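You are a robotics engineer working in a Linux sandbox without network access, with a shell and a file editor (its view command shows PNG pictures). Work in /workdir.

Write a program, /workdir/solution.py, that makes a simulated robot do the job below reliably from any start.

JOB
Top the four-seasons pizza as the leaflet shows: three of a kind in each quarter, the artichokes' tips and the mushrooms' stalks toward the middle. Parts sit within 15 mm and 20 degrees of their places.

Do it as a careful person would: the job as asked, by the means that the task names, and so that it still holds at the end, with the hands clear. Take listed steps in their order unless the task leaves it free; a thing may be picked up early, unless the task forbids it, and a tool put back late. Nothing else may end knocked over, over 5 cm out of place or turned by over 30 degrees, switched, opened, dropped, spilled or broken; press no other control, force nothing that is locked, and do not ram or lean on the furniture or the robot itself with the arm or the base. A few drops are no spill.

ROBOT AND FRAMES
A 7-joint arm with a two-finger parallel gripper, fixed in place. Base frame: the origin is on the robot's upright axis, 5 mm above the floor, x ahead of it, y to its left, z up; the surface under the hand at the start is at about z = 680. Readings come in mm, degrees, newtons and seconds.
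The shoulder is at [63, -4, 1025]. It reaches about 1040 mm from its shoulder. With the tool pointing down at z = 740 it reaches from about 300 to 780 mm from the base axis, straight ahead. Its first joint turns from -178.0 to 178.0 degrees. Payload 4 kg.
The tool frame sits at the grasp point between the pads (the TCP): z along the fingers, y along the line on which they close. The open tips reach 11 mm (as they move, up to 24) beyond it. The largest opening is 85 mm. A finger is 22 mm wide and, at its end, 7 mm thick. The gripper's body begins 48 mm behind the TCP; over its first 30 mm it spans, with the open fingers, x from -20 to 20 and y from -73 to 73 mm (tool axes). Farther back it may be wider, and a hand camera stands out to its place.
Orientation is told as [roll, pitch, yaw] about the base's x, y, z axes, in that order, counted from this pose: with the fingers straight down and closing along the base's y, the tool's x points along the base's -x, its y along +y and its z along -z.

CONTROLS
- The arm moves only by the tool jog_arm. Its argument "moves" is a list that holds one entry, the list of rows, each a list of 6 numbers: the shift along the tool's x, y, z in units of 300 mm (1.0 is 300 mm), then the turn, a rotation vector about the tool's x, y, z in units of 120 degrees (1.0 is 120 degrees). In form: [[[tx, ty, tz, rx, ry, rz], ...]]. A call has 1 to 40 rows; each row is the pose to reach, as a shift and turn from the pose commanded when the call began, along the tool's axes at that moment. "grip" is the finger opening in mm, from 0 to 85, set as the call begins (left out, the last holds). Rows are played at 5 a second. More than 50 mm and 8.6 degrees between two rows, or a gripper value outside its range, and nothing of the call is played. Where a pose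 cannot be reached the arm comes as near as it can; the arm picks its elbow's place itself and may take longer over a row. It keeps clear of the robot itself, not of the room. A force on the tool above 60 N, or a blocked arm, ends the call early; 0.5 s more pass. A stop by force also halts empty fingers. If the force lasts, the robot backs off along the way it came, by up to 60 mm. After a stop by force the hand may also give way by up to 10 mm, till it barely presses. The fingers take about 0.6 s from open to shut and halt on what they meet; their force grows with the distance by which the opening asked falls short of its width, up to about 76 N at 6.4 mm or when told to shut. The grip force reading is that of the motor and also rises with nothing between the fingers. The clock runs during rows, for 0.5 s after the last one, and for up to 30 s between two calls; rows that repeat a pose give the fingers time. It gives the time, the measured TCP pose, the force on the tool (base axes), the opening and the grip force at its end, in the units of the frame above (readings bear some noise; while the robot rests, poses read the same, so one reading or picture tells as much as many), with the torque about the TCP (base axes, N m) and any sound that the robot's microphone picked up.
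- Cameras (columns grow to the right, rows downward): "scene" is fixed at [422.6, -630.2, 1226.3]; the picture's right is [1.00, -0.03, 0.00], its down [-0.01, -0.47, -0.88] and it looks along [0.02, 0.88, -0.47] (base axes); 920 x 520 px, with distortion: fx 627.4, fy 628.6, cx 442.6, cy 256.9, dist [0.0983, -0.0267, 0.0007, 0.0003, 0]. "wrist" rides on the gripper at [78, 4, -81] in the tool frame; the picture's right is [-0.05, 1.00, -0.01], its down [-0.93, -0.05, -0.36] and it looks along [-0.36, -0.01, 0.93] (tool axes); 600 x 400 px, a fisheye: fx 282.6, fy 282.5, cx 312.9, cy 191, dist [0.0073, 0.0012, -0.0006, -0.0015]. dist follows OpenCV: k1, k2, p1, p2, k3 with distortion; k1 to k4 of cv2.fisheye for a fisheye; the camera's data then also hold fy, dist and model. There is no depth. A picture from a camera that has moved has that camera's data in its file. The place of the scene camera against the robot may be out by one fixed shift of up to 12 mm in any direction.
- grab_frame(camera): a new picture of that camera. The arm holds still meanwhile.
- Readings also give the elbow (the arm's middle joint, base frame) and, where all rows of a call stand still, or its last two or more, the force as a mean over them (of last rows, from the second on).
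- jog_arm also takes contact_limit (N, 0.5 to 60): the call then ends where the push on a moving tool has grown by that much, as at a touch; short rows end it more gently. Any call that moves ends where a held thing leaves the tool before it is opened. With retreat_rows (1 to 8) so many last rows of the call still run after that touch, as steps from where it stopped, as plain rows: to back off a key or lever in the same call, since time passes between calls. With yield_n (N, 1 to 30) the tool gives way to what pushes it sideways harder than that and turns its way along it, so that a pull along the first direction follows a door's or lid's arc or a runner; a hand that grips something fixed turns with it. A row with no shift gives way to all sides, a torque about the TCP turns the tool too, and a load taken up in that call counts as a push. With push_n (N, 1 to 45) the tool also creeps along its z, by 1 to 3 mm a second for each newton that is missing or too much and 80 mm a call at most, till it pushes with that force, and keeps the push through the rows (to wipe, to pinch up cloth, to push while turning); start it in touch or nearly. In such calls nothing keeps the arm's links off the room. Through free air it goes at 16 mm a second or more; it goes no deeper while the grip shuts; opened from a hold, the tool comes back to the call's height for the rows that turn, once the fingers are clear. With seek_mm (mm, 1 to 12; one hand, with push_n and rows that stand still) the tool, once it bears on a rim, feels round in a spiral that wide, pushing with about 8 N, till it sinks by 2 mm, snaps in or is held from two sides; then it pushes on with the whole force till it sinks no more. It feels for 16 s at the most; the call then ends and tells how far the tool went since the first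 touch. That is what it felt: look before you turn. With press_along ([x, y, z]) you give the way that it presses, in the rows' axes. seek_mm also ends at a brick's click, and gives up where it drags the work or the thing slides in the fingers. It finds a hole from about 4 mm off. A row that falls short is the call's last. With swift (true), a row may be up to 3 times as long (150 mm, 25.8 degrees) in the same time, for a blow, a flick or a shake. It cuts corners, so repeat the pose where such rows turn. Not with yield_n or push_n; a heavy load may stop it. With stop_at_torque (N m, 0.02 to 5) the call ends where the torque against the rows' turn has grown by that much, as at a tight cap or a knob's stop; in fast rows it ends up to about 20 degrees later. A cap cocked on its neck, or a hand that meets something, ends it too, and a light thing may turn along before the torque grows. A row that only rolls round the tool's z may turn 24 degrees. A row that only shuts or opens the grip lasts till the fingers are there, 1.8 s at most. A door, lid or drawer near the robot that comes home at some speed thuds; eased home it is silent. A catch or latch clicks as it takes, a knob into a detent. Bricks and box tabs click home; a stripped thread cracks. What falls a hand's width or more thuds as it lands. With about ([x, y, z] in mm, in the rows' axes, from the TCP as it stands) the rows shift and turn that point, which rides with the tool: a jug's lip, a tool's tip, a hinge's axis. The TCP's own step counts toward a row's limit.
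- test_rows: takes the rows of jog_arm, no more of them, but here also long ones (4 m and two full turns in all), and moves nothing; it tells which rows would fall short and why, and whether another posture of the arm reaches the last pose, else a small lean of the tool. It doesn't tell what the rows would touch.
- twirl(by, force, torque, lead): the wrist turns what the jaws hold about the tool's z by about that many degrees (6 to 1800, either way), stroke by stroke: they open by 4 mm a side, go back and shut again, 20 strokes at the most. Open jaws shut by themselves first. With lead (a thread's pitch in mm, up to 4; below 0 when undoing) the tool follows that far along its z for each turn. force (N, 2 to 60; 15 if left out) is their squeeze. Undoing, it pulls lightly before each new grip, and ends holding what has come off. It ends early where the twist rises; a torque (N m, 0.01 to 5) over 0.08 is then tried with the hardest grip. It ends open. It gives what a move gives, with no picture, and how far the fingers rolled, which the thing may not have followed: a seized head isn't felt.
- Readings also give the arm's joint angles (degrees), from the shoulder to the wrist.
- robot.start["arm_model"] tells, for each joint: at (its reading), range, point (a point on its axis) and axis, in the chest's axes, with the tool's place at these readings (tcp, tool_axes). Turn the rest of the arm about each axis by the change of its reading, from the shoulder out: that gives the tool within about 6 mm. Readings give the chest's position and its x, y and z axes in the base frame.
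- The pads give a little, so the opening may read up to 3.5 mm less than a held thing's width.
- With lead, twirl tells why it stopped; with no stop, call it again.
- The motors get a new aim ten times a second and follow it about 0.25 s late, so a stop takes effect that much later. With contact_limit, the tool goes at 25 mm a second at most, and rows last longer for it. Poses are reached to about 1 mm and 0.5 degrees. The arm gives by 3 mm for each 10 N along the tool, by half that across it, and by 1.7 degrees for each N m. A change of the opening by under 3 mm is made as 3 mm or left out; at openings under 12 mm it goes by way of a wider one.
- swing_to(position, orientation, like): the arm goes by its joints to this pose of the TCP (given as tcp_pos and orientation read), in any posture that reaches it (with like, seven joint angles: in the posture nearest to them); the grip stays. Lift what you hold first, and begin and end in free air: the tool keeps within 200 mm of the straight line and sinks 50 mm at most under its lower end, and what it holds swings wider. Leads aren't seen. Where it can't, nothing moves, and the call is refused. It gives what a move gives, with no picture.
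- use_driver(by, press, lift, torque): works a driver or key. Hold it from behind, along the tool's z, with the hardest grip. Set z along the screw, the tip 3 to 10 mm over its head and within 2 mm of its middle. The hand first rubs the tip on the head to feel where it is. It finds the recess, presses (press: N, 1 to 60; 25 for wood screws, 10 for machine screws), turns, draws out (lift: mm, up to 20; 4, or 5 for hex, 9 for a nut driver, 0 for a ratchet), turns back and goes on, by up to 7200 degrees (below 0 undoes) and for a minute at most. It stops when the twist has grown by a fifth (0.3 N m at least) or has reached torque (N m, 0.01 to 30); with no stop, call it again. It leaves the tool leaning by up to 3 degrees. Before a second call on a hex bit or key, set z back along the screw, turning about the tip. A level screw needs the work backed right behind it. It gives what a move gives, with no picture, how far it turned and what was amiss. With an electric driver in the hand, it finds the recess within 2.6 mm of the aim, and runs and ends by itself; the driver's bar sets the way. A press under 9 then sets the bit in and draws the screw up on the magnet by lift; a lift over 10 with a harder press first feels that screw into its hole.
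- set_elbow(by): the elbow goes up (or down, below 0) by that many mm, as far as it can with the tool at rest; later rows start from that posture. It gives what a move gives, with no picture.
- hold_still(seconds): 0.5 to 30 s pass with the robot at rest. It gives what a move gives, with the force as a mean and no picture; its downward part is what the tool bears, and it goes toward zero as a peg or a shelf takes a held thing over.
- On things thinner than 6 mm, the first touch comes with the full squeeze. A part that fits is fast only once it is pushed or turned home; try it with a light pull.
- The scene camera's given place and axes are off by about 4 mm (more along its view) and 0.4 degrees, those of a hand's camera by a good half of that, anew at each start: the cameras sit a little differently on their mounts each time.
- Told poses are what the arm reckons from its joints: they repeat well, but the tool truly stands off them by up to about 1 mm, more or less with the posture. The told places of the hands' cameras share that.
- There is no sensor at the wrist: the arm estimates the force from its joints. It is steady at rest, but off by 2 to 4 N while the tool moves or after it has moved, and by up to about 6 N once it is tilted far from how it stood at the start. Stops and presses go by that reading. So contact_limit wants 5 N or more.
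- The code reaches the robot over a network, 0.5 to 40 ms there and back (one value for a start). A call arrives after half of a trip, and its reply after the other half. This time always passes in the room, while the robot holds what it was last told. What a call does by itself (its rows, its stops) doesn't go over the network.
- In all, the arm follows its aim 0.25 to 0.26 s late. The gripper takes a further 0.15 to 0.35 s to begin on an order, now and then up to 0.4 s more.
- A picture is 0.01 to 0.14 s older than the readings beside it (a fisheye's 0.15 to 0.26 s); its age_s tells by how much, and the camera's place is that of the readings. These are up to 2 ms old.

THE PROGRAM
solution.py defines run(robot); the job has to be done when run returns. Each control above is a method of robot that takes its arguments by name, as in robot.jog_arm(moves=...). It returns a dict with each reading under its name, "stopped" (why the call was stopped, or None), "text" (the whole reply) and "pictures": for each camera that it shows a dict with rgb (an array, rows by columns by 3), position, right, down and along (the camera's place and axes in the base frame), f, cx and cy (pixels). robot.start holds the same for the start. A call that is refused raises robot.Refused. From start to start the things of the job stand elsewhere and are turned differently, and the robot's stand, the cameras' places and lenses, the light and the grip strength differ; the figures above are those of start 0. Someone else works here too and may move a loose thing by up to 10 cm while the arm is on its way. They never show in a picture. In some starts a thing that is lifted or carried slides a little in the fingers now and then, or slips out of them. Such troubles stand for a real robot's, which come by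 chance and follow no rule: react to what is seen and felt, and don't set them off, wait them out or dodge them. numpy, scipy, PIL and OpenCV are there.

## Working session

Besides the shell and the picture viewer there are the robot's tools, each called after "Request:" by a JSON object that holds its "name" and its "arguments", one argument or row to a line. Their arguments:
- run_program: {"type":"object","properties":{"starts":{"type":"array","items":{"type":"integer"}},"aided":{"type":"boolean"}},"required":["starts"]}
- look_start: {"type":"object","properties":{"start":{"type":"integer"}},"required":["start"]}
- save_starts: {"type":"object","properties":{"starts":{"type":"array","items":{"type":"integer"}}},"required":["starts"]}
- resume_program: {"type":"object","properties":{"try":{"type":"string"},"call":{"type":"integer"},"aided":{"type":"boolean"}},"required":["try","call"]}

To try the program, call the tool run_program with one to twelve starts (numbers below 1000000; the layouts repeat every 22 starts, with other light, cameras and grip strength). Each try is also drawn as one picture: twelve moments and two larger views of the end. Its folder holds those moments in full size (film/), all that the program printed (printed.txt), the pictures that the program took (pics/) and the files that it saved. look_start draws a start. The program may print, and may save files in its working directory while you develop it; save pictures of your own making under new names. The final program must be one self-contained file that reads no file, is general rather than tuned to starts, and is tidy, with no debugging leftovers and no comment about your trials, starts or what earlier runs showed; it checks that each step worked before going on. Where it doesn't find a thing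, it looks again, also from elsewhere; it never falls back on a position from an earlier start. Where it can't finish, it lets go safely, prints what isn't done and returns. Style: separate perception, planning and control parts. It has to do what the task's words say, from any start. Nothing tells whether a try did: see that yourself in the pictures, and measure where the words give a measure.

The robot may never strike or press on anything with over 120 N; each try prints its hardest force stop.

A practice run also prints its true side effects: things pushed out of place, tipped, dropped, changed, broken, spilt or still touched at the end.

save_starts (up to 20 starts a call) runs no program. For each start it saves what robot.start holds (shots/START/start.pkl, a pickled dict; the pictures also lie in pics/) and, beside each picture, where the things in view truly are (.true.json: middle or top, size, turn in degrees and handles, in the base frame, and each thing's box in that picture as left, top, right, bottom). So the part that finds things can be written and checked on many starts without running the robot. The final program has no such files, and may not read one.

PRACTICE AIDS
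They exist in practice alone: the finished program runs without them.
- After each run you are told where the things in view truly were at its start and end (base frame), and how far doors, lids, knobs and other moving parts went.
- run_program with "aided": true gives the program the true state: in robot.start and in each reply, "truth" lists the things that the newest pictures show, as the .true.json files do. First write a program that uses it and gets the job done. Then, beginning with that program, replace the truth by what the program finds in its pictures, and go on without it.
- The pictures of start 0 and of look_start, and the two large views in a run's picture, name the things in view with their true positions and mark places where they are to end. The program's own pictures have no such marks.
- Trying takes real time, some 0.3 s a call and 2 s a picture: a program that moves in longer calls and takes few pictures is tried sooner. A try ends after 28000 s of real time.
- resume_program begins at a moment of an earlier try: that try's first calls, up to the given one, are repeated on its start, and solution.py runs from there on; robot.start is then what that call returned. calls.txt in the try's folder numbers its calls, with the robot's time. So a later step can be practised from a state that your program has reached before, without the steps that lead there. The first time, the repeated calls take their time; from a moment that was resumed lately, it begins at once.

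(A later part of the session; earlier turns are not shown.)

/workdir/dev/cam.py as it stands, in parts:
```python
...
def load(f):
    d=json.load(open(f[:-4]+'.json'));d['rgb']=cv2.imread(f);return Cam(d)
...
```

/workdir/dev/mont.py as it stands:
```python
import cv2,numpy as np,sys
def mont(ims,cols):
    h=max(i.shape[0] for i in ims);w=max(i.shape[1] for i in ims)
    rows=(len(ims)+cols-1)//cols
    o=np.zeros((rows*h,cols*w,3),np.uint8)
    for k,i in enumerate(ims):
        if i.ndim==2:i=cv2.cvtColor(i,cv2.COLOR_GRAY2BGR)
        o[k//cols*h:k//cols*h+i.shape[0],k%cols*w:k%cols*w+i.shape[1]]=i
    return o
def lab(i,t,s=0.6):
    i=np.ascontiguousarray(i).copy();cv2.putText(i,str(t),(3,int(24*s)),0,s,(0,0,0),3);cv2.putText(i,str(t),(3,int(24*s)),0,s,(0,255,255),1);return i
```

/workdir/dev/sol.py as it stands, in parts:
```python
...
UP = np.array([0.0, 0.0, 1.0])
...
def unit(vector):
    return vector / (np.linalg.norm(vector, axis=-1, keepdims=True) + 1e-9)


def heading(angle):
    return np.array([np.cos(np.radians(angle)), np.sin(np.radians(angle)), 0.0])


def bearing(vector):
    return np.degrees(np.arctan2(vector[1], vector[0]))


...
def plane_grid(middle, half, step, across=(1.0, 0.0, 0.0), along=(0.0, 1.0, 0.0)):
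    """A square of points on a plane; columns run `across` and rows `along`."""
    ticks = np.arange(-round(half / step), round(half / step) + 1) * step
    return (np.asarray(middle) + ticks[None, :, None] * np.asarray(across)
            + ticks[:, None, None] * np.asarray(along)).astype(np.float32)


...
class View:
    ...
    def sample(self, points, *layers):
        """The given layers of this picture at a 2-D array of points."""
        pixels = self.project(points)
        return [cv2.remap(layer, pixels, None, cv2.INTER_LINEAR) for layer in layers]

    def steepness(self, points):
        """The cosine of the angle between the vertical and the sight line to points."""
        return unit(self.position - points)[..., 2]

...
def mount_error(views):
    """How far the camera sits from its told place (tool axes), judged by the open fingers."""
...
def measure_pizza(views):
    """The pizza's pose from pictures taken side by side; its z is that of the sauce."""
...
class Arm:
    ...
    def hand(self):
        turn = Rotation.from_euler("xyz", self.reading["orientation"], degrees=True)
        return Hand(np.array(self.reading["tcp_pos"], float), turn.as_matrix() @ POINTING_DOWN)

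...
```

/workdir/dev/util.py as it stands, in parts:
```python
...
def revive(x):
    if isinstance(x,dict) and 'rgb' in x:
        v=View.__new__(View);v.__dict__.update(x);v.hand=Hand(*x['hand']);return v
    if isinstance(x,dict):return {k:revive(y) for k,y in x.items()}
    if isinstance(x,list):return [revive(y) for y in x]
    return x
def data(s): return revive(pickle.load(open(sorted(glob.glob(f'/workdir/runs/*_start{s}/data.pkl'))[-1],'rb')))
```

```bash
cd /workdir
python3 - <<'E'
import sys;sys.path.insert(0,'dev')
from util import *
for s in(5,8):
    f=f'runs/007_start{s}/data.pkl';raw=pickle.load(open(f,'rb'));d=data(s)
    for v in d['first']:v.position=v.position-v.hand.axes@d['e']
    e=mount_error(d['first'])
    for v in raw['first']+raw['close']+sum(raw['pass'],[]):v['position']=v['position']+v['hand'][1]@(e-raw['e'])
    raw['e']=e;raw['pz']=measure_pizza(revive(raw['first'][1:]))[0];pickle.dump(raw,open(f,'wb'))
E
cat > dev/src/35_relief.py <<'E'
class DepthMap:
    """Depths under the first of two pictures that were taken side by side."""
    FOCAL, HALF, DISPARITIES = 200.0, 320, 112

    def __init__(self, first, second):
        self.origin = first.position
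        self.base = np.linalg.norm(second.position - first.position)
        across = unit(second.position - first.position)
        along = unit(np.cross(across, UP))
        self.axes = np.array([across, along, np.cross(across, along)])
        self.rays = plane_grid(self.axes[2] * self.FOCAL, self.HALF, 1.0, across, along)
        (left, seen), (right, also_seen) = (view.sample(view.position + self.rays, view.rgb,
                                                        view.clear) for view in (first, second))
        matcher = cv2.StereoSGBM_create(0, self.DISPARITIES, 5, P1=300, P2=2400, disp12MaxDiff=1,
                                        preFilterCap=31, uniquenessRatio=12, speckleWindowSize=80,
                                        speckleRange=1, mode=cv2.STEREO_SGBM_MODE_HH)
        border = ((0, 0), (self.DISPARITIES, 0), (0, 0))
        shift = matcher.compute(np.pad(left, border), np.pad(right, border))
        shift = shift[:, self.DISPARITIES:] / 16.0
        rows, columns = np.indices(shift.shape)
        partner = np.clip(columns - shift, 0, 2 * self.HALF).astype(int)
        both = ndimage.binary_erosion(seen > 0.99, iterations=3)
        both &= ndimage.binary_erosion(also_seen > 0.99, iterations=3)[rows, partner]
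        self.shift = np.where(both & (shift > 2), shift, np.nan)

    def points(self):
        points = self.origin + self.rays[::2, ::2] * (self.base / self.shift[::2, ::2, None])
        return points[np.isfinite(points[..., 2])]

    def verdict(self, points):
        """Per point: 1 if a surface is seen there, -1 if something behind it, else 0."""
        local = (points - self.origin) @ self.axes.T
        scale = self.FOCAL / np.maximum(local[:, 2], 1)
        column, row = np.round(local[:, :2].T * scale + self.HALF).astype(int)
        inside = (np.minimum(column, row) >= 0) & (np.maximum(column, row) <= 2 * self.HALF)
        ratio = np.where(inside, self.shift[row * inside, column * inside], np.nan)
        ratio = ratio / (self.base * scale)
        return (np.abs(ratio - 1) < 0.04).astype(int) - (ratio < 0.93)


class Relief:
    """The height of what stands on the table, and the free room around it."""
    CELL, HALF, LOWEST, HIGHEST = 10.0, 850.0, 36.0, 340.0

    def __init__(self, pairs, middle, table):
        self.table = table
        self.corner = np.r_[middle[:2] - self.HALF, table]
        maps = [DepthMap(*pair) for pair in pairs]
        points = np.vstack([depths.points() for depths in maps])
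        points = points[(points[:, 2] > table + self.LOWEST) & (points[:, 2] < table + self.HIGHEST)
                        & (np.abs(points[:, :2] - middle[:2]).max(1) < self.HALF)]
        verdicts = np.array([depths.verdict(points) for depths in maps], np.int8)
        agreeing, denying = (verdicts > 0).sum(0), (verdicts < 0).sum(0)
        self.points = points[(agreeing >= 2) & (agreeing > denying)]
        self.heights = np.zeros((round(2 * self.HALF / self.CELL) + 1,) * 2)
        cells = tuple(np.round((self.points - self.corner)[:, :2].T / self.CELL).astype(int))
        np.maximum.at(self.heights, cells, self.points[:, 2] - table)
        counts = np.zeros_like(self.heights)
        np.add.at(counts, cells, 1)
        self.heights[ndimage.uniform_filter(counts, 3) < 1.5] = 0
        levels = np.arange(0, self.HIGHEST + 150, self.CELL)
        solid = (self.heights[..., None] > 0) & (levels < self.heights[..., None] + self.CELL / 2)
        solid[0, 0, 0] = True
        self.room = ndimage.distance_transform_edt(~solid, self.CELL).astype(np.float32)

    def room_at(self, points):
        """The distance from points to the nearest tall thing."""
        cells = (np.reshape(points, (-1, 3)) - self.corner).T / self.CELL
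        room = ndimage.map_coordinates(self.room, cells, order=1, mode="nearest")
        return room.reshape(np.shape(points)[:-1])


E
cat > dev/t_relief.py <<'E'
from util import *
def mosaic(V,pz,z,half=750,res=2.5):
    g=plane_grid((*pz[:2],z),half,res,heading(bearing(pz)-90),-heading(bearing(pz)))[int(200/res):int(1050/res)];acc=0;W=1e-30
    for v in V:
        i,m=v.sample(g,v.rgb,v.clear);w=(m>.99)*v.steepness(g)**60;acc=acc+i*w[...,None];W=W+w
    return (acc/W[...,None]).astype(np.uint8)[...,::-1].copy(),g
if __name__=='__main__':
  o=[]
  for s in map(int,sys.argv[1:]):
    d=data(s);pz=d['pz'];t=time.time()
    r=Relief([p for L in d['pass'] for p in zip(L,L[1:])],pz,pz[Z]-12);print(s,time.time()-t,len(r.points),r.heights.max())
    im,g=mosaic(sum(d['pass'],[]),pz,pz[Z]-5)
    c=np.clip(np.round((g-r.corner)/10).astype(int),0,170);h=r.heights[c[...,0],c[...,1]]
    col=cv2.applyColorMap(np.clip(h/340*255,0,255).astype(np.uint8),cv2.COLORMAP_JET);im[h>0]=(.3*im+.7*col)[h>0]
    o.append(lab(im,s))
  cv2.imwrite('/workdir/view/a.jpg',mont(o,3),[1,90])
E
python3 dev/t_relief.py 1 2 4 5 7 8 9 11 13 16 19 20
```

```text
1 10.709589719772339 155672 278.28032877661565
2 10.454014301300049 154216 264.8263667134032
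4 10.668176651000977 177887 275.46632357562396
5 10.349496841430664 183614 289.87014700695545
7 10.621570348739624 172149 299.7363579738271
8 9.208324670791626 149686 261.49458547179336
9 9.683223962783813 176376 282.5478033213278
11 10.297747611999512 223491 274.69750618689477
13 10.158058404922485 133174 268.729128326009
16 10.09841799736023 187992 307.65692641539636
19 10.253750324249268 202346 306.55402519348206
20 10.347716093063354 215501 280.51734781625305
```

View /workdir/view/a.jpg

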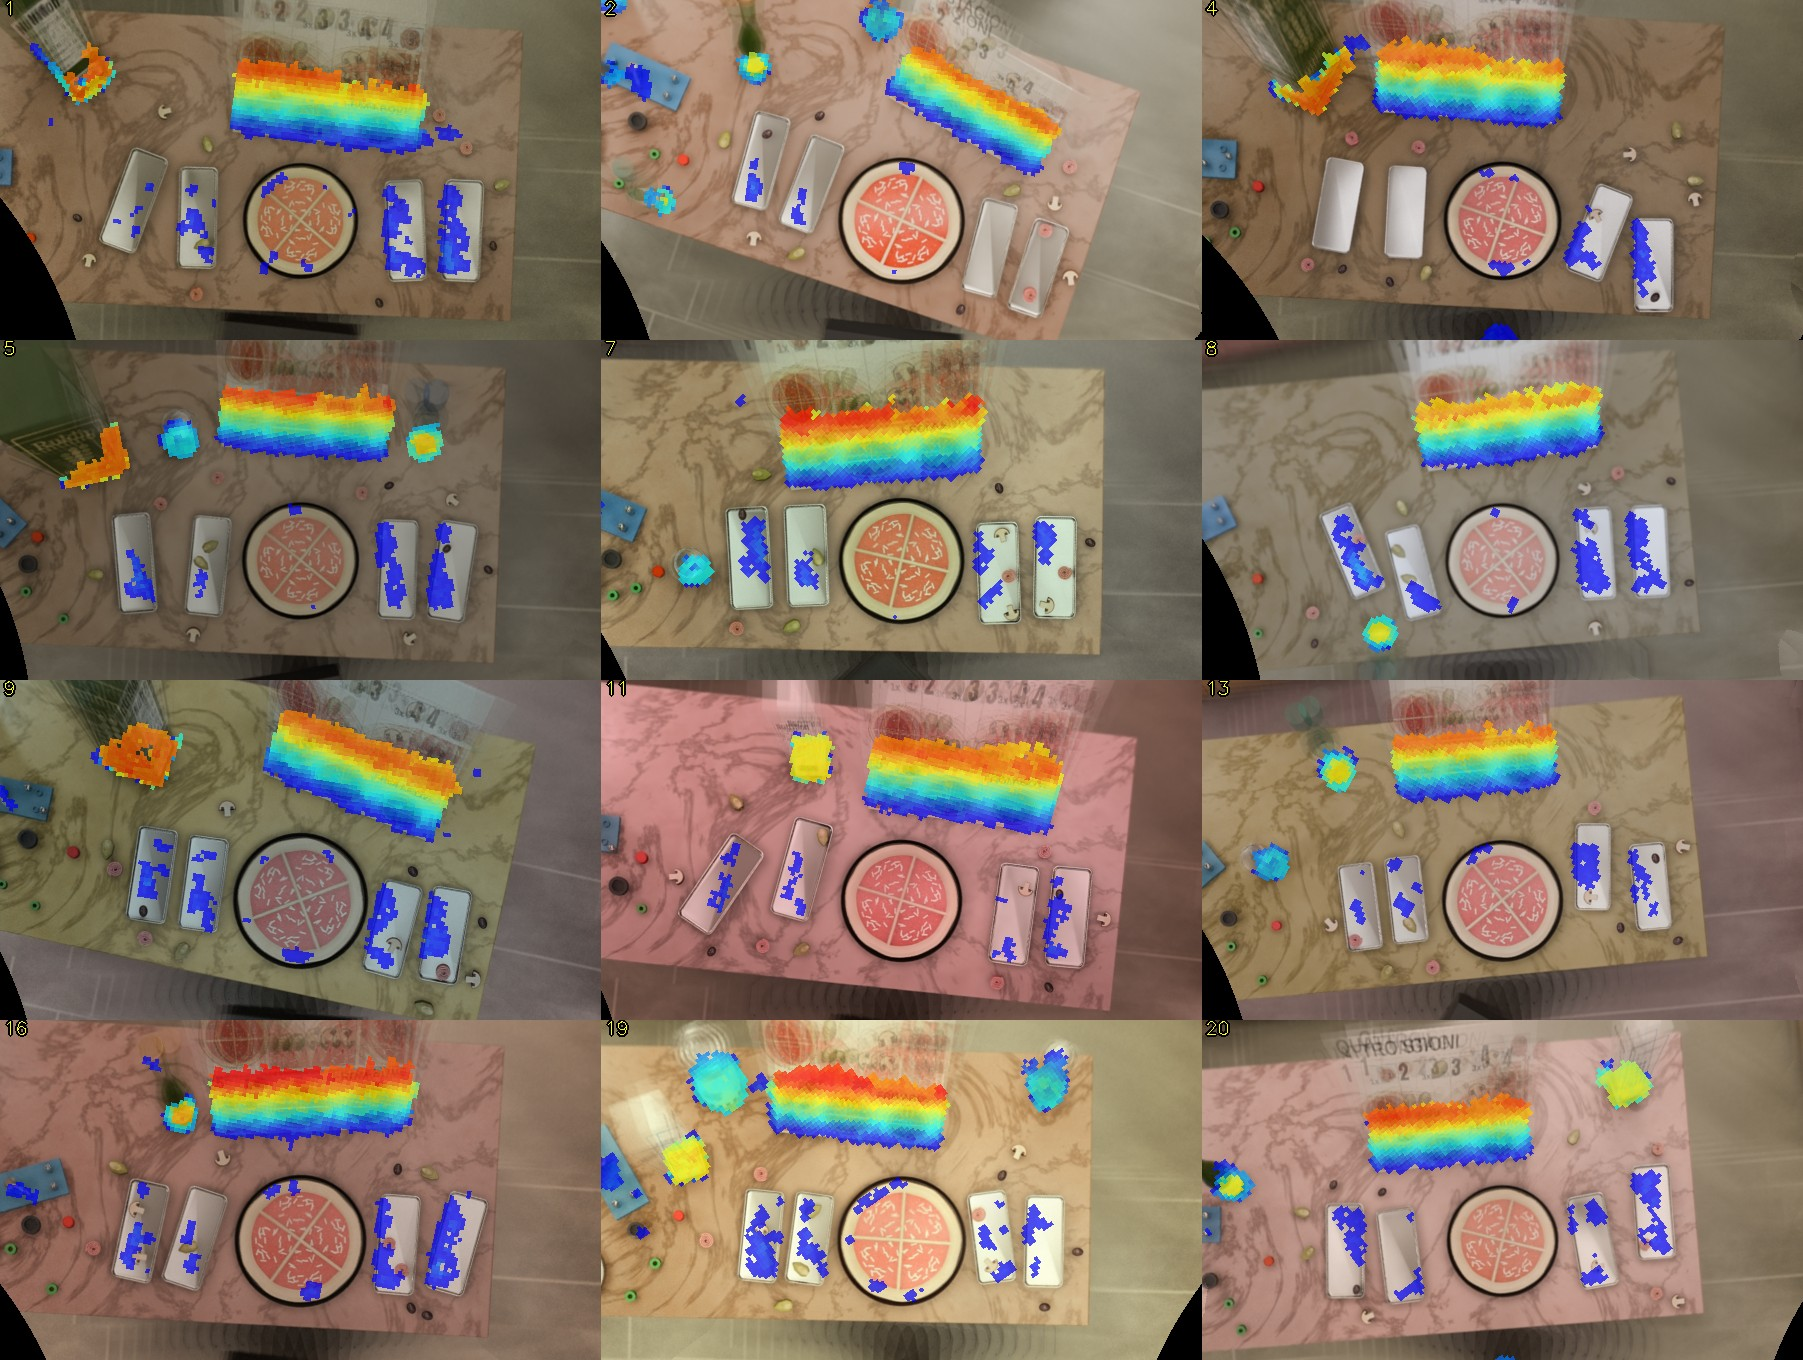

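```bash
cd /workdir && ls dev dev/src runs && wc -l dev/src/*.py && cat dev/build.sh
```

```text
dev:
base0.py
build.sh
cam.py
hook_collect.py
leaf.py
mont.py
pad.py
padD.npy
panel0.png
panel1.png
sol.py
src
t_relief.py
tr.py
util.py

dev/src:
00_head.py
10_models.py
20_view.py
30_pizza.py
35_relief.py
50_arm_model.py
70_arm.py

runs:
003_start10
004_start0
005_start0
005_start1
006_start0
007_start5
007_start8
008_start1
008_start11
008_start13
008_start16
008_start19
008_start2
008_start20
008_start4
008_start7
008_start9
  108 dev/src/00_head.py
  166 dev/src/10_models.py
  136 dev/src/20_view.py
   83 dev/src/30_pizza.py
   72 dev/src/35_relief.py
   93 dev/src/50_arm_model.py
   83 dev/src/70_arm.py
  741 total
#!/bin/bash
cd /workdir; cat dev/src/*.py > dev/sol.py; cat dev/sol.py "$@" > solution.py
```

```bash
cd /workdir && cat dev/src/00_head.py dev/src/10_models.py
```

```text
"""Top a four-seasons pizza as its leaflet shows.

The hand camera finds the pizza, reads the leaflet, maps what stands on the table and
locates the toppings. Each topping is measured from close by, gripped, checked in the
fingers, set down and checked on the pizza. Lengths are in mm, angles in degrees.
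"""
import itertools
from dataclasses import dataclass
from functools import cached_property

import cv2
import numpy as np
from scipy import ndimage
from scipy.spatial.transform import Rotation

# ----------------------------------------------------------------------------------------
# Geometry
# ----------------------------------------------------------------------------------------

UP = np.array([0.0, 0.0, 1.0])
POINTING_DOWN = np.diag([-1.0, 1.0, -1.0])

# A thing's pose is a vector: the middle of its foot, its turn, its width and height as
# multiples of its model's, and its lean as a level rotation vector.
X, Y, Z, YAW, SIZE, TALL, LEAN_X, LEAN_Y = range(8)


def pose_vector(x=0.0, y=0.0, z=0.0, yaw=0.0, size=0.0, tall=0.0, lean=(0.0, 0.0)):
    return np.array([x, y, z, yaw, size, tall, *lean], float)


def wrap(angle, period=360.0):
    return (angle + period / 2) % period - period / 2


def unit(vector):
    return vector / (np.linalg.norm(vector, axis=-1, keepdims=True) + 1e-9)


def heading(angle):
    return np.array([np.cos(np.radians(angle)), np.sin(np.radians(angle)), 0.0])


def bearing(vector):
    return np.degrees(np.arctan2(vector[1], vector[0]))


def gap(a, b):
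    """Level distance between two points or poses."""
    return float(np.hypot(a[0] - b[0], a[1] - b[1]))


def turned(yaw, lean=(0.0, 0.0)):
    """Rotation matrices: a turn about the vertical, then a lean."""
    yaw, lean = np.asarray(yaw, float), np.asarray(lean, float)
    lean = np.concatenate([lean, np.zeros_like(lean[..., :1])], -1)
    return (Rotation.from_rotvec(lean, degrees=True)
            * Rotation.from_rotvec(yaw[..., None] * UP, degrees=True)).as_matrix()


def yaw_and_lean(matrix):
    """The inverse of turned()."""
    axis = np.cross(UP, matrix[:, 2])
    lean = unit(axis)[:2] * np.degrees(np.arctan2(np.linalg.norm(axis), matrix[2, 2]))
    return bearing(turned(0.0, lean).T @ matrix[:, 0]), lean


def to_world(pose, points):
    """Points of a model, placed at a pose."""
    scaled = np.asarray(points, float) * pose[[SIZE, SIZE, TALL]]
    return pose[:3] + scaled @ turned(pose[YAW], pose[LEAN_X:]).T


def plane_grid(middle, half, step, across=(1.0, 0.0, 0.0), along=(0.0, 1.0, 0.0)):
    """A square of points on a plane; columns run `across` and rows `along`."""
    ticks = np.arange(-round(half / step), round(half / step) + 1) * step
    return (np.asarray(middle) + ticks[None, :, None] * np.asarray(across)
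            + ticks[:, None, None] * np.asarray(along)).astype(np.float32)


@dataclass
class Hand:
    """A pose of the tool: its grasp point and its axes as columns."""
    point: np.ndarray
    axes: np.ndarray

    def shifted(self, by):
        return Hand(self.point + by, self.axes)

    def to_world(self, points):
        return self.point + np.asarray(points, float) @ self.axes.T


def carried(pose, before, after):
    """The pose of a held thing after the hand has gone from `before` to `after`."""
    change = after.axes @ before.axes.T
    moved = pose.copy()
    moved[:3] = after.point + change @ (pose[:3] - before.point)
    moved[YAW], moved[LEAN_X:] = yaw_and_lean(change @ turned(pose[YAW], pose[LEAN_X:]))
    return moved


def hand_to_bring(pose, hand, goal):
    """The hand pose that brings a thing held at `pose` to `goal`."""
    change = turned(goal[YAW], goal[LEAN_X:]) @ turned(pose[YAW], pose[LEAN_X:]).T
    return Hand(goal[:3] + change @ (hand.point - pose[:3]), change @ hand.axes)


# ----------------------------------------------------------------------------------------
# Models of the gripper, the pizza and the toppings (for a pizza 290 mm across)
# ----------------------------------------------------------------------------------------

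FULLY_OPEN = 85.0
FINGER_HALF_WIDTH = 11.0
FINGER_THICKNESS = 7.0

SAUCE_RADIUS = 116.0
TIN_RADIUS = 157.5
STRIP_HALF_WIDTH = 3.7
STRIP_HEIGHT = 5.0
CHEESE_THICKNESS = 0.5
SAUCE_OVER_TABLE = 12.0
USUAL_TALL = 0.95

# Weights on a picture's channels (brightness, red over green, green over blue).
BRIGHT = (1.0, 0.0, 0.0)
RED = (0.0, 1.0, 0.0)
GREEN = (0.0, -1.0, 0.7)


def tip_reach(opening):
    """How far the fingertips stand beyond the grasp point; they swing on 57 mm links."""
    return 11.0 + 0.93 * (np.sqrt(57.15 ** 2 - (opening / 2 - 4.9) ** 2) - 43.0)


def finger_blocks(opening):
    """Corner points, in the tool frame, of convex blocks that cover the fingers."""
    inner, tip = opening / 2, tip_reach(opening)
    sections = [(12, inner - 0.5, inner + 9, tip + 1), (13, inner - 0.5, inner + 16, tip - 12),
                (14, inner - 0.5, inner + 18, tip - 32), (21, inner - 3, inner + 38, tip - 40),
                (21, 2, 75, -70)]
    for side in (1, -1):
        for pair in zip(sections, sections[1:]):
            yield np.array([(x, side * y, z) for half, near, far, z in pair
                            for x in (-half, half) for y in np.linspace(near, far, 3)])


def arc(radius_x, radius_y, start=0.0, end=360.0, x=0.0, count=40):
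    angles = np.radians(np.linspace(start, end, count))
    return np.c_[x + radius_x * np.cos(angles), radius_y * np.sin(angles)]


def at_height(points, z):
    points = np.asarray(points, float)
    return np.c_[points, np.full(len(points), z)]


def mirrored(points):
    """Points with y >= 0, followed by their mirror images in reverse order."""
    points = np.asarray(points, float)
    return np.r_[points, points[::-1] * (1, -1)]


def edge(line, z, spacing=2.0, foot=False):
    """Rows of (point, direction, foot) along an anticlockwise line at one height.

    A foot edge shows only where the wall above it faces the camera.
    """
    line = at_height(line, z)
    run = np.r_[0, np.cumsum(np.linalg.norm(np.diff(line, axis=0), axis=1))]
    stops = np.linspace(0, run[-1], max(2, round(run[-1] / spacing) + 1))
    points = np.stack([np.interp(stops, run, column) for column in line.T], 1)
    return np.c_[(points[1:] + points[:-1]) / 2, unit(np.diff(points, axis=0)),
                 np.full(len(points) - 1, float(foot))]


@dataclass
class Shape:
    """How a thing looks: its edges, and contrasts given as (channel, high, low points)."""
    edges: np.ndarray
    contrasts: list
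    radii: tuple = None     # An ellipsoid's; its points then lie in the plane of its outline.


@dataclass(eq=False)
class Kind:
    """A kind of topping. Its model's x axis is to point at the middle of the pizza."""
    name: str
    shape: Shape
    outline: np.ndarray
    height: float
    period: float           # The turn after which it looks the same.
    grips: list             # Closing directions from its x axis, each with a cost.
    tip_heights: tuple      # Heights of the fingertips over its foot, the best first.
    soft: bool


def artichoke():
    outline = mirrored([(22.5, 0), (8, 12.3), (-8.5, 14.3), (-19, 7.5), (-22.5, 1.5)])
    heart = arc(10, 6, x=-12)
    edges = np.r_[edge(outline, 7.5), edge(outline, 0, foot=True), edge(heart, 12.5, 4.0)]
    leaves = edge(outline * 0.88, 7.5, 4.0)[:, :3]
    around = edge(outline * (1.25, 1.4), 4, 5.0)[:, :3]
    pale = at_height(np.r_[arc(7, 3.5, x=-11, count=12), arc(3, 1, x=-11, count=5)], 12.5)
    shape = Shape(edges, [(GREEN, leaves, around), (BRIGHT, pale, leaves[leaves[:, 0] > -12])])
    return Kind("artichoke", shape, outline, 13.0, 360.0,
                [(90, 0), (48, 9), (132, 9), (0, 14)], (2.0, 3.5), False)


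def mushroom():
    cap = arc(19.1, 19.6, 90, 270, x=1.2)
    outline = np.r_[cap, [(1.2, -6.2), (17.9, -6.9), (17.9, 6.9), (1.2, 6.2), (1.2, 19.6)]]
    gill = np.array([(1.5, 14.3), (-4.2, 14.3), (-4.2, 7.4), (1.5, 7.4)])
    edges = np.r_[edge(outline, 12), edge(outline, 0, 3.0, foot=True),
                  edge(gill, 12), edge(gill * (1, -1), 12)]
    flesh = mirrored([(x, 3) for x in range(-13, 16, 4)] + [(-8, 8), (-8, 11.5), (-11, 7)])
    gills = mirrored([(x, y) for x in (-2.6, -1.2, 0.2) for y in (9.2, 10.8, 12.4)])
    skin = arc(18.3, 18.8, 95, 265, x=1.2, count=10)
    shape = Shape(edges, [(BRIGHT, at_height(flesh, 12), at_height(np.r_[gills, skin], 12))])
    return Kind("mushroom", shape, outline, 12.0, 360.0,
                [(90, 0), (0, 1), (52, 4), (128, 4)], (3.0, 5.0), True)


def ham():
    def spiral(radius, turns, count):
        along = np.linspace(turns, 0, count)
        return -(radius - 4.1 * along)[:, None] * np.c_[np.cos(2 * np.pi * along),
                                                       -np.sin(2 * np.pi * along)]
    rim, groove = spiral(18.4, 1, 40), spiral(15.2, 2.5, 90)
    edges = np.r_[edge(rim, 15.5), edge(rim, 0, 3.0, foot=True), edge(groove, 15.5, 3.0)]
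    band = at_height(spiral(17.1, 3, 90), 15.5)
    shape = Shape(edges, [(BRIGHT, band, at_height(np.r_[groove, arc(1.5, 1.5, count=8)], 15.5))])
    return Kind("ham rose", shape, arc(17, 17), 17.0, 360.0,
                [(angle, 0) for angle in range(0, 180, 15)], (4.5, 7.0), True)


def olive():
    shape = Shape(edge(arc(1, 1), 0, 0.14),
                  [(BRIGHT, at_height(arc(1.25, 1.25), 0), at_height(arc(0.8, 0.8), 0))],
                  (14.0, 10.0, 10.0))
    return Kind("olive", shape, arc(14, 10), 20.0, 180.0, [(90, 0), (0, 10)], (3.0, 5.5), False)


def pizza_shape():
    cross = [np.array([(12, y), (108, y)]) @ turned(angle)[:2, :2]
             for angle in (0, 90, 180, 270) for y in (0, STRIP_HALF_WIDTH, -STRIP_HALF_WIDTH)]
    sides = [edge(line, 2, 5.0) for index, line in enumerate(cross) if index % 3]
    edges = np.vstack([edge(arc(SAUCE_RADIUS, SAUCE_RADIUS, count=90), 1, 8.0),
                       edge(arc(TIN_RADIUS, TIN_RADIUS, count=90), 2, 12.0), *sides])
    strips = np.vstack([edge(line, 4, 8.0)[:, :3] for line in cross[::3]])
    sauce = np.vstack([arc(radius, radius, 22.5, 337.5, count=8) for radius in range(30, 111, 16)])
    crust, tin = at_height(arc(128, 128), 9), at_height(arc(152, 152), 2)
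    return Shape(edges, [(RED, at_height(sauce, 0), np.r_[strips, crust]), (BRIGHT, crust, tin)])


def pads_shape():
    """The edges of the open finger pads, about the grasp point of a hand pointing down."""
    near, far, inner, seam, outer, tip, back = -10.3, 8.8, 41.8, 44.6, 49.6, -7.6, 27.2
    lines = np.array([((near, outer, back), (near, outer, tip)),
                      ((near, seam, back), (near, seam, tip)),
                      ((near, inner, tip), (near, outer, tip)),
                      ((near, seam, back), (near, outer, back)),
                      ((near, inner, tip), (far, inner, tip)),
                      ((far, inner, tip), (far, inner, back))])
    return Shape(np.array([np.r_[a + share * (b - a), unit(b - a), 0]
                           for a, b in np.r_[lines, lines * (1, -1, 1)]
                           for share in np.linspace(0.15, 0.85, 8)]), [])


ARTICHOKE, MUSHROOM, HAM, OLIVE = KINDS = artichoke(), mushroom(), ham(), olive()
PIZZA = pizza_shape()
PADS = pads_shape()
```

```bash
cd /workdir && cat dev/src/20_view.py dev/src/30_pizza.py
```

```text
# ----------------------------------------------------------------------------------------
# Perception
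# ----------------------------------------------------------------------------------------

def edge_field(channels, blur=0.8, faint=0.035):
    """Edge directions as doubled angles (cos, sin), weighted by a saturating strength."""
    smooth = cv2.GaussianBlur(channels, (0, 0), blur)
    dx = cv2.Scharr(smooth, cv2.CV_32F, 1, 0, scale=1 / 32)
    dy = cv2.Scharr(smooth, cv2.CV_32F, 0, 1, scale=1 / 32)
    weights = np.array([1.0, 2.0, 1.0], np.float32)
    xx, yy, xy = (dx * dx) @ weights, (dy * dy) @ weights, (dx * dy) @ weights
    strength = np.sqrt(xx + yy) + 1e-6
    return np.dstack([xx - yy, 2 * xy]) / (strength * (strength + faint))[..., None]


class View:
    """A picture of the hand camera, with where it was taken from."""

    def __init__(self, picture, hand, opening, mount_error=(0.0, 0.0, 0.0)):
        self.rgb = np.ascontiguousarray(picture["rgb"], np.uint8)
        self.hand, self.opening = hand, opening
        self.position = np.asarray(picture["position"], float) + hand.axes @ mount_error
        self.axes = np.array([picture[name] for name in ("right", "down", "along")], float).T
        self.focal = np.array([picture["f"], picture.get("fy", picture["f"])], np.float32)
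        self.centre = np.array([picture["cx"], picture["cy"]], np.float32)
        self.lens = [float(k) for k in picture["dist"][:4]]

    def project(self, points):
        """Pixel positions of points of the base frame, through the fisheye lens."""
        local = (points - self.position).astype(np.float32) @ self.axes.astype(np.float32)
        aside = np.sqrt(local[..., 0] ** 2 + local[..., 1] ** 2) + 1e-6
        angle = np.arctan2(aside, local[..., 2])
        square, (k1, k2, k3, k4) = np.minimum(angle * angle, 2.0), self.lens
        bent = angle * (1 + square * (k1 + square * (k2 + square * (k3 + square * k4))))
        return local[..., :2] * (bent / aside)[..., None] * self.focal + self.centre

    @cached_property
    def clear(self):
        """1 where the picture shows the room, 0 on the fingers and outside the lens."""
        rows, columns = np.indices(self.rgb.shape[:2])
        radius = np.hypot(columns - self.centre[0], rows - self.centre[1])
        lit = cv2.blur(self.rgb.max(axis=2), (5, 5)) > 20
        mask = (radius < radius[lit].max(initial=0) - 8).astype(np.uint8)
        for block in finger_blocks(self.opening):
            corners = np.round(self.project(self.hand.to_world(block))).astype(np.int32)
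            cv2.fillConvexPoly(mask, cv2.convexHull(corners), 0)
        return cv2.erode(mask, np.ones((3, 3)), borderValue=0).astype(np.float32)

    @cached_property
    def channels(self):
        """Logarithms of brightness, red over green and green over blue."""
        red, green, blue = cv2.split(np.log(self.rgb.astype(np.float32) + 12))
        tint = cv2.GaussianBlur(np.dstack([red - green, green - blue]), (0, 0), 0.7)
        return np.dstack([(red + green + blue) / 3, tint])

    @cached_property
    def edges(self):
        return edge_field(self.channels)

    def sample(self, points, *layers):
        """The given layers of this picture at a 2-D array of points."""
        pixels = self.project(points)
        return [cv2.remap(layer, pixels, None, cv2.INTER_LINEAR) for layer in layers]

    def steepness(self, points):
        """The cosine of the angle between the vertical and the sight line to points."""
        return unit(self.position - points)[..., 2]

    def shows(self, point, margin):
        return self.sample(plane_grid(point, margin, margin), self.clear)[0].min() > 0.5


def match(view, shape, poses, mask=None):
    """How well a shape at each of several poses fits a picture: (edges, contrasts...)."""
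    frames = turned(poses[:, YAW], poses[:, LEAN_X:]) * poses[:, None, [SIZE, SIZE, TALL]]
    origins = poses[:, :3]
    if shape.radii:
        frames = frames * shape.radii
        origins = origins + frames[:, :, 2]
        sight = unit(np.linalg.solve(frames, (view.position - origins)[..., None])[..., 0])
        aside = unit(np.cross(sight, (1.0, 0.0, 0.0)))
        frames = frames @ np.stack([aside, np.cross(sight, aside), sight], -1)
    frames, origins = frames.transpose(0, 2, 1), origins[:, None]

    points, runs = origins + shape.edges[:, :3] @ frames, shape.edges[:, 3:6] @ frames
    field, seen = view.sample(points, view.edges, view.clear if mask is None else mask)
    feet = shape.edges[:, 6] > 0
    walls = unit(np.cross(runs[:, feet], frames[:, None, 2]))
    weight = np.ones_like(seen)
    weight[:, feet] = np.clip(6 * (walls * unit(view.position - points[:, feet])).sum(-1), 0, 1)
    u, v = np.moveaxis(unit(view.project(points + 0.5 * unit(runs)) - view.project(points)), -1, 0)
    agreement = field[..., 0] * (v * v - u * u) - field[..., 1] * 2 * u * v
    counted = np.maximum((weight * seen).sum(1), 0.5 * weight.sum(1))
    terms = [(agreement * weight * seen).sum(1) / counted]

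    for channel, high, low in shape.contrasts:
        values, seen = view.sample(origins + np.r_[high, low] @ frames, view.channels, view.clear)
        values, share = values @ channel, seen / (seen.sum(1, keepdims=True) + 1e-6)
        wanted = np.r_[np.ones(len(high)), -np.ones(len(low))]
        wanted = wanted - (share * wanted).sum(1, keepdims=True)
        values = values - (share * values).sum(1, keepdims=True)
        spread = np.sqrt((share * values ** 2).sum(1) + 0.04 ** 2)
        terms.append((share * values * wanted).sum(1) / spread * np.minimum(1, 2.5 * seen.mean(1)))
    return np.stack(terms, 1)


def score(views, shape, poses):
    """The fit of a shape at each pose over several pictures, from about 0 up to 1."""
    terms = np.mean([match(view, shape, poses) for view in views], axis=0)
    return (terms[:, 0] + terms[:, 1:].mean(1)) / 2


def climb(rate, start, spread, rounds=9, count=90):
    """The best vector near `start` by a narrowing random search, with its rating."""
    random = np.random.default_rng(0)
    steps = np.diag(spread)[np.asarray(spread) > 0] if np.ndim(spread) == 1 else np.array(spread)
    middle = best = np.zeros(len(steps))
    cover = np.eye(len(steps))
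    for _ in range(rounds):
        trials = np.vstack([best, middle, random.multivariate_normal(middle, cover, count)])
        ratings = rate(start + trials @ steps)
        leaders = trials[np.argsort(-ratings)[:count // 7]]
        best, middle = leaders[0], leaders.mean(0)
        cover = 0.25 * cover + 0.9 * np.atleast_2d(np.cov(leaders.T))
    return start + best @ steps, float(ratings.max())


def fit(views, shape, pose, spread, **effort):
    return climb(lambda poses: score(views, shape, poses), pose, spread, **effort)


def best_turn(views, shape, pose, turns):
    poses = pose + np.outer(turns, pose_vector(yaw=1))
    return poses[score(views, shape, poses).argmax()]


def mount_error(views):
    """How far the camera sits from its told place (tool axes), judged by the open fingers."""
    def rate(errors):
        total = 0
        for view in views:
            yaw, lean = yaw_and_lean(view.hand.axes @ POINTING_DOWN)
            poses = np.tile(pose_vector(*view.hand.point, yaw, 1, 1, lean), (len(errors), 1))
            poses[:, :3] -= errors @ view.hand.axes.T
            total = total + match(view, PADS, poses, np.ones(view.rgb.shape[:2], np.float32))[:, 0]
        return total

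    errors = np.array(list(itertools.product(range(-6, 7), range(-6, 7), range(-9, 10))), float)
    return climb(rate, errors[rate(errors).argmax()], np.full(3, 0.6))[0]


def spot_pizza(view):
    """The pizza's pose in one picture, taking its size as usual, and the fit's score."""
    step, depth = 4.0, 400.0
    grid = plane_grid(view.position - depth * UP, 700, step)
    channels, seen = view.sample(grid, view.channels, view.clear)
    guesses = []
    for size in np.geomspace(0.6, 1.7, 22):
        radius = np.linalg.norm(plane_grid((0, 0, 0), 165 * size, step), axis=-1) / size

        def mean(channel, inner, outer):
            ring = ((radius >= inner) & (radius < outer)).astype(np.float32)
            share = cv2.filter2D(seen, -1, ring / ring.sum())
            total = cv2.filter2D(channels[..., channel] * seen, -1, ring / ring.sum())
            return np.where(share > 0.4, total / np.maximum(share, 0.4), np.nan)

        redder = np.clip(mean(1, 0, 112) - mean(1, 120, 138), 0, None)
        brighter = np.clip(mean(0, 120, 138) - mean(0, 147, 158), 0, None)
        rating = np.nan_to_num(redder * brighter)
        guesses.append((rating.max(), size, grid.reshape(-1, 3)[rating.argmax()]))
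    _, size, point = max(guesses, key=lambda guess: guess[0])
    pose = pose_vector(*(view.position + (point - view.position) / size), 0, 1, USUAL_TALL)
    fits = [fit([view], PIZZA, pose + pose_vector(yaw=yaw), pose_vector(5, 5, 8, 8), rounds=7)
            for yaw in range(0, 90, 18)]
    return max(fits, key=lambda found: found[1])


def nearest_to_rays(origins, points):
    """The point nearest to the sight lines from origins through points."""
    across = [np.eye(3) - np.outer(ray, ray) for ray in unit(np.subtract(points, origins))]
    return np.linalg.solve(sum(across), sum(a @ origin for a, origin in zip(across, origins)))


def detail(image, seen, coarse=5.0):
    """An image without its slow changes, and zero where it isn't seen."""
    slow = cv2.GaussianBlur(image * seen, (0, 0), coarse)
    return (image - slow / (cv2.GaussianBlur(seen, (0, 0), coarse) + 1e-6)) * seen


def likeness(a, b):
    return float((a * b).sum() / (np.sqrt((a * a).sum() * (b * b).sum()) + 1e-9))


def cheese_pattern(view, grid, radius):
    """The fine pattern on the sauce of a pizza that fills a grid up to `radius` cells."""
    channels, seen = view.sample(grid, view.channels, view.clear)
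    cells = np.abs(np.indices(seen.shape) - len(seen) // 2) / radius
    on_sauce = (np.hypot(*cells) < 0.92) & (cells.min(0) > 0.09) & (seen > 0.99)
    return detail(channels[..., 0] - channels[..., 1], on_sauce.astype(np.float32))


def measure_pizza(views):
    """The pizza's pose from pictures taken side by side; its z is that of the sauce."""
    spots = [spot_pizza(view)[0] for view in views]
    pose = spots[0].copy()
    pose[:3] = nearest_to_rays([view.position for view in views], [spot[:3] for spot in spots])
    pose[SIZE] = (views[0].position[Z] - pose[Z]) / (views[0].position[Z] - spots[0][Z])
    pose, _ = fit(views, PIZZA, pose, pose_vector(2, 2, 3, 1, 0.015), rounds=12)

    def agreement(z):
        grid = plane_grid((*pose[:2], z), 120 * pose[SIZE], pose[SIZE],
                          heading(pose[YAW]), heading(pose[YAW] + 90))
        patterns = [cheese_pattern(view, grid, SAUCE_RADIUS) for view in views]
        return sum(likeness(a, b) for a, b in itertools.combinations(patterns, 2))

    pose[Z] = max(pose[Z] + np.arange(-6, 6, 0.25), key=agreement) - CHEESE_THICKNESS
    return fit(views, PIZZA, pose, pose_vector(1, 1, 0, 0.5, 0.01))
```

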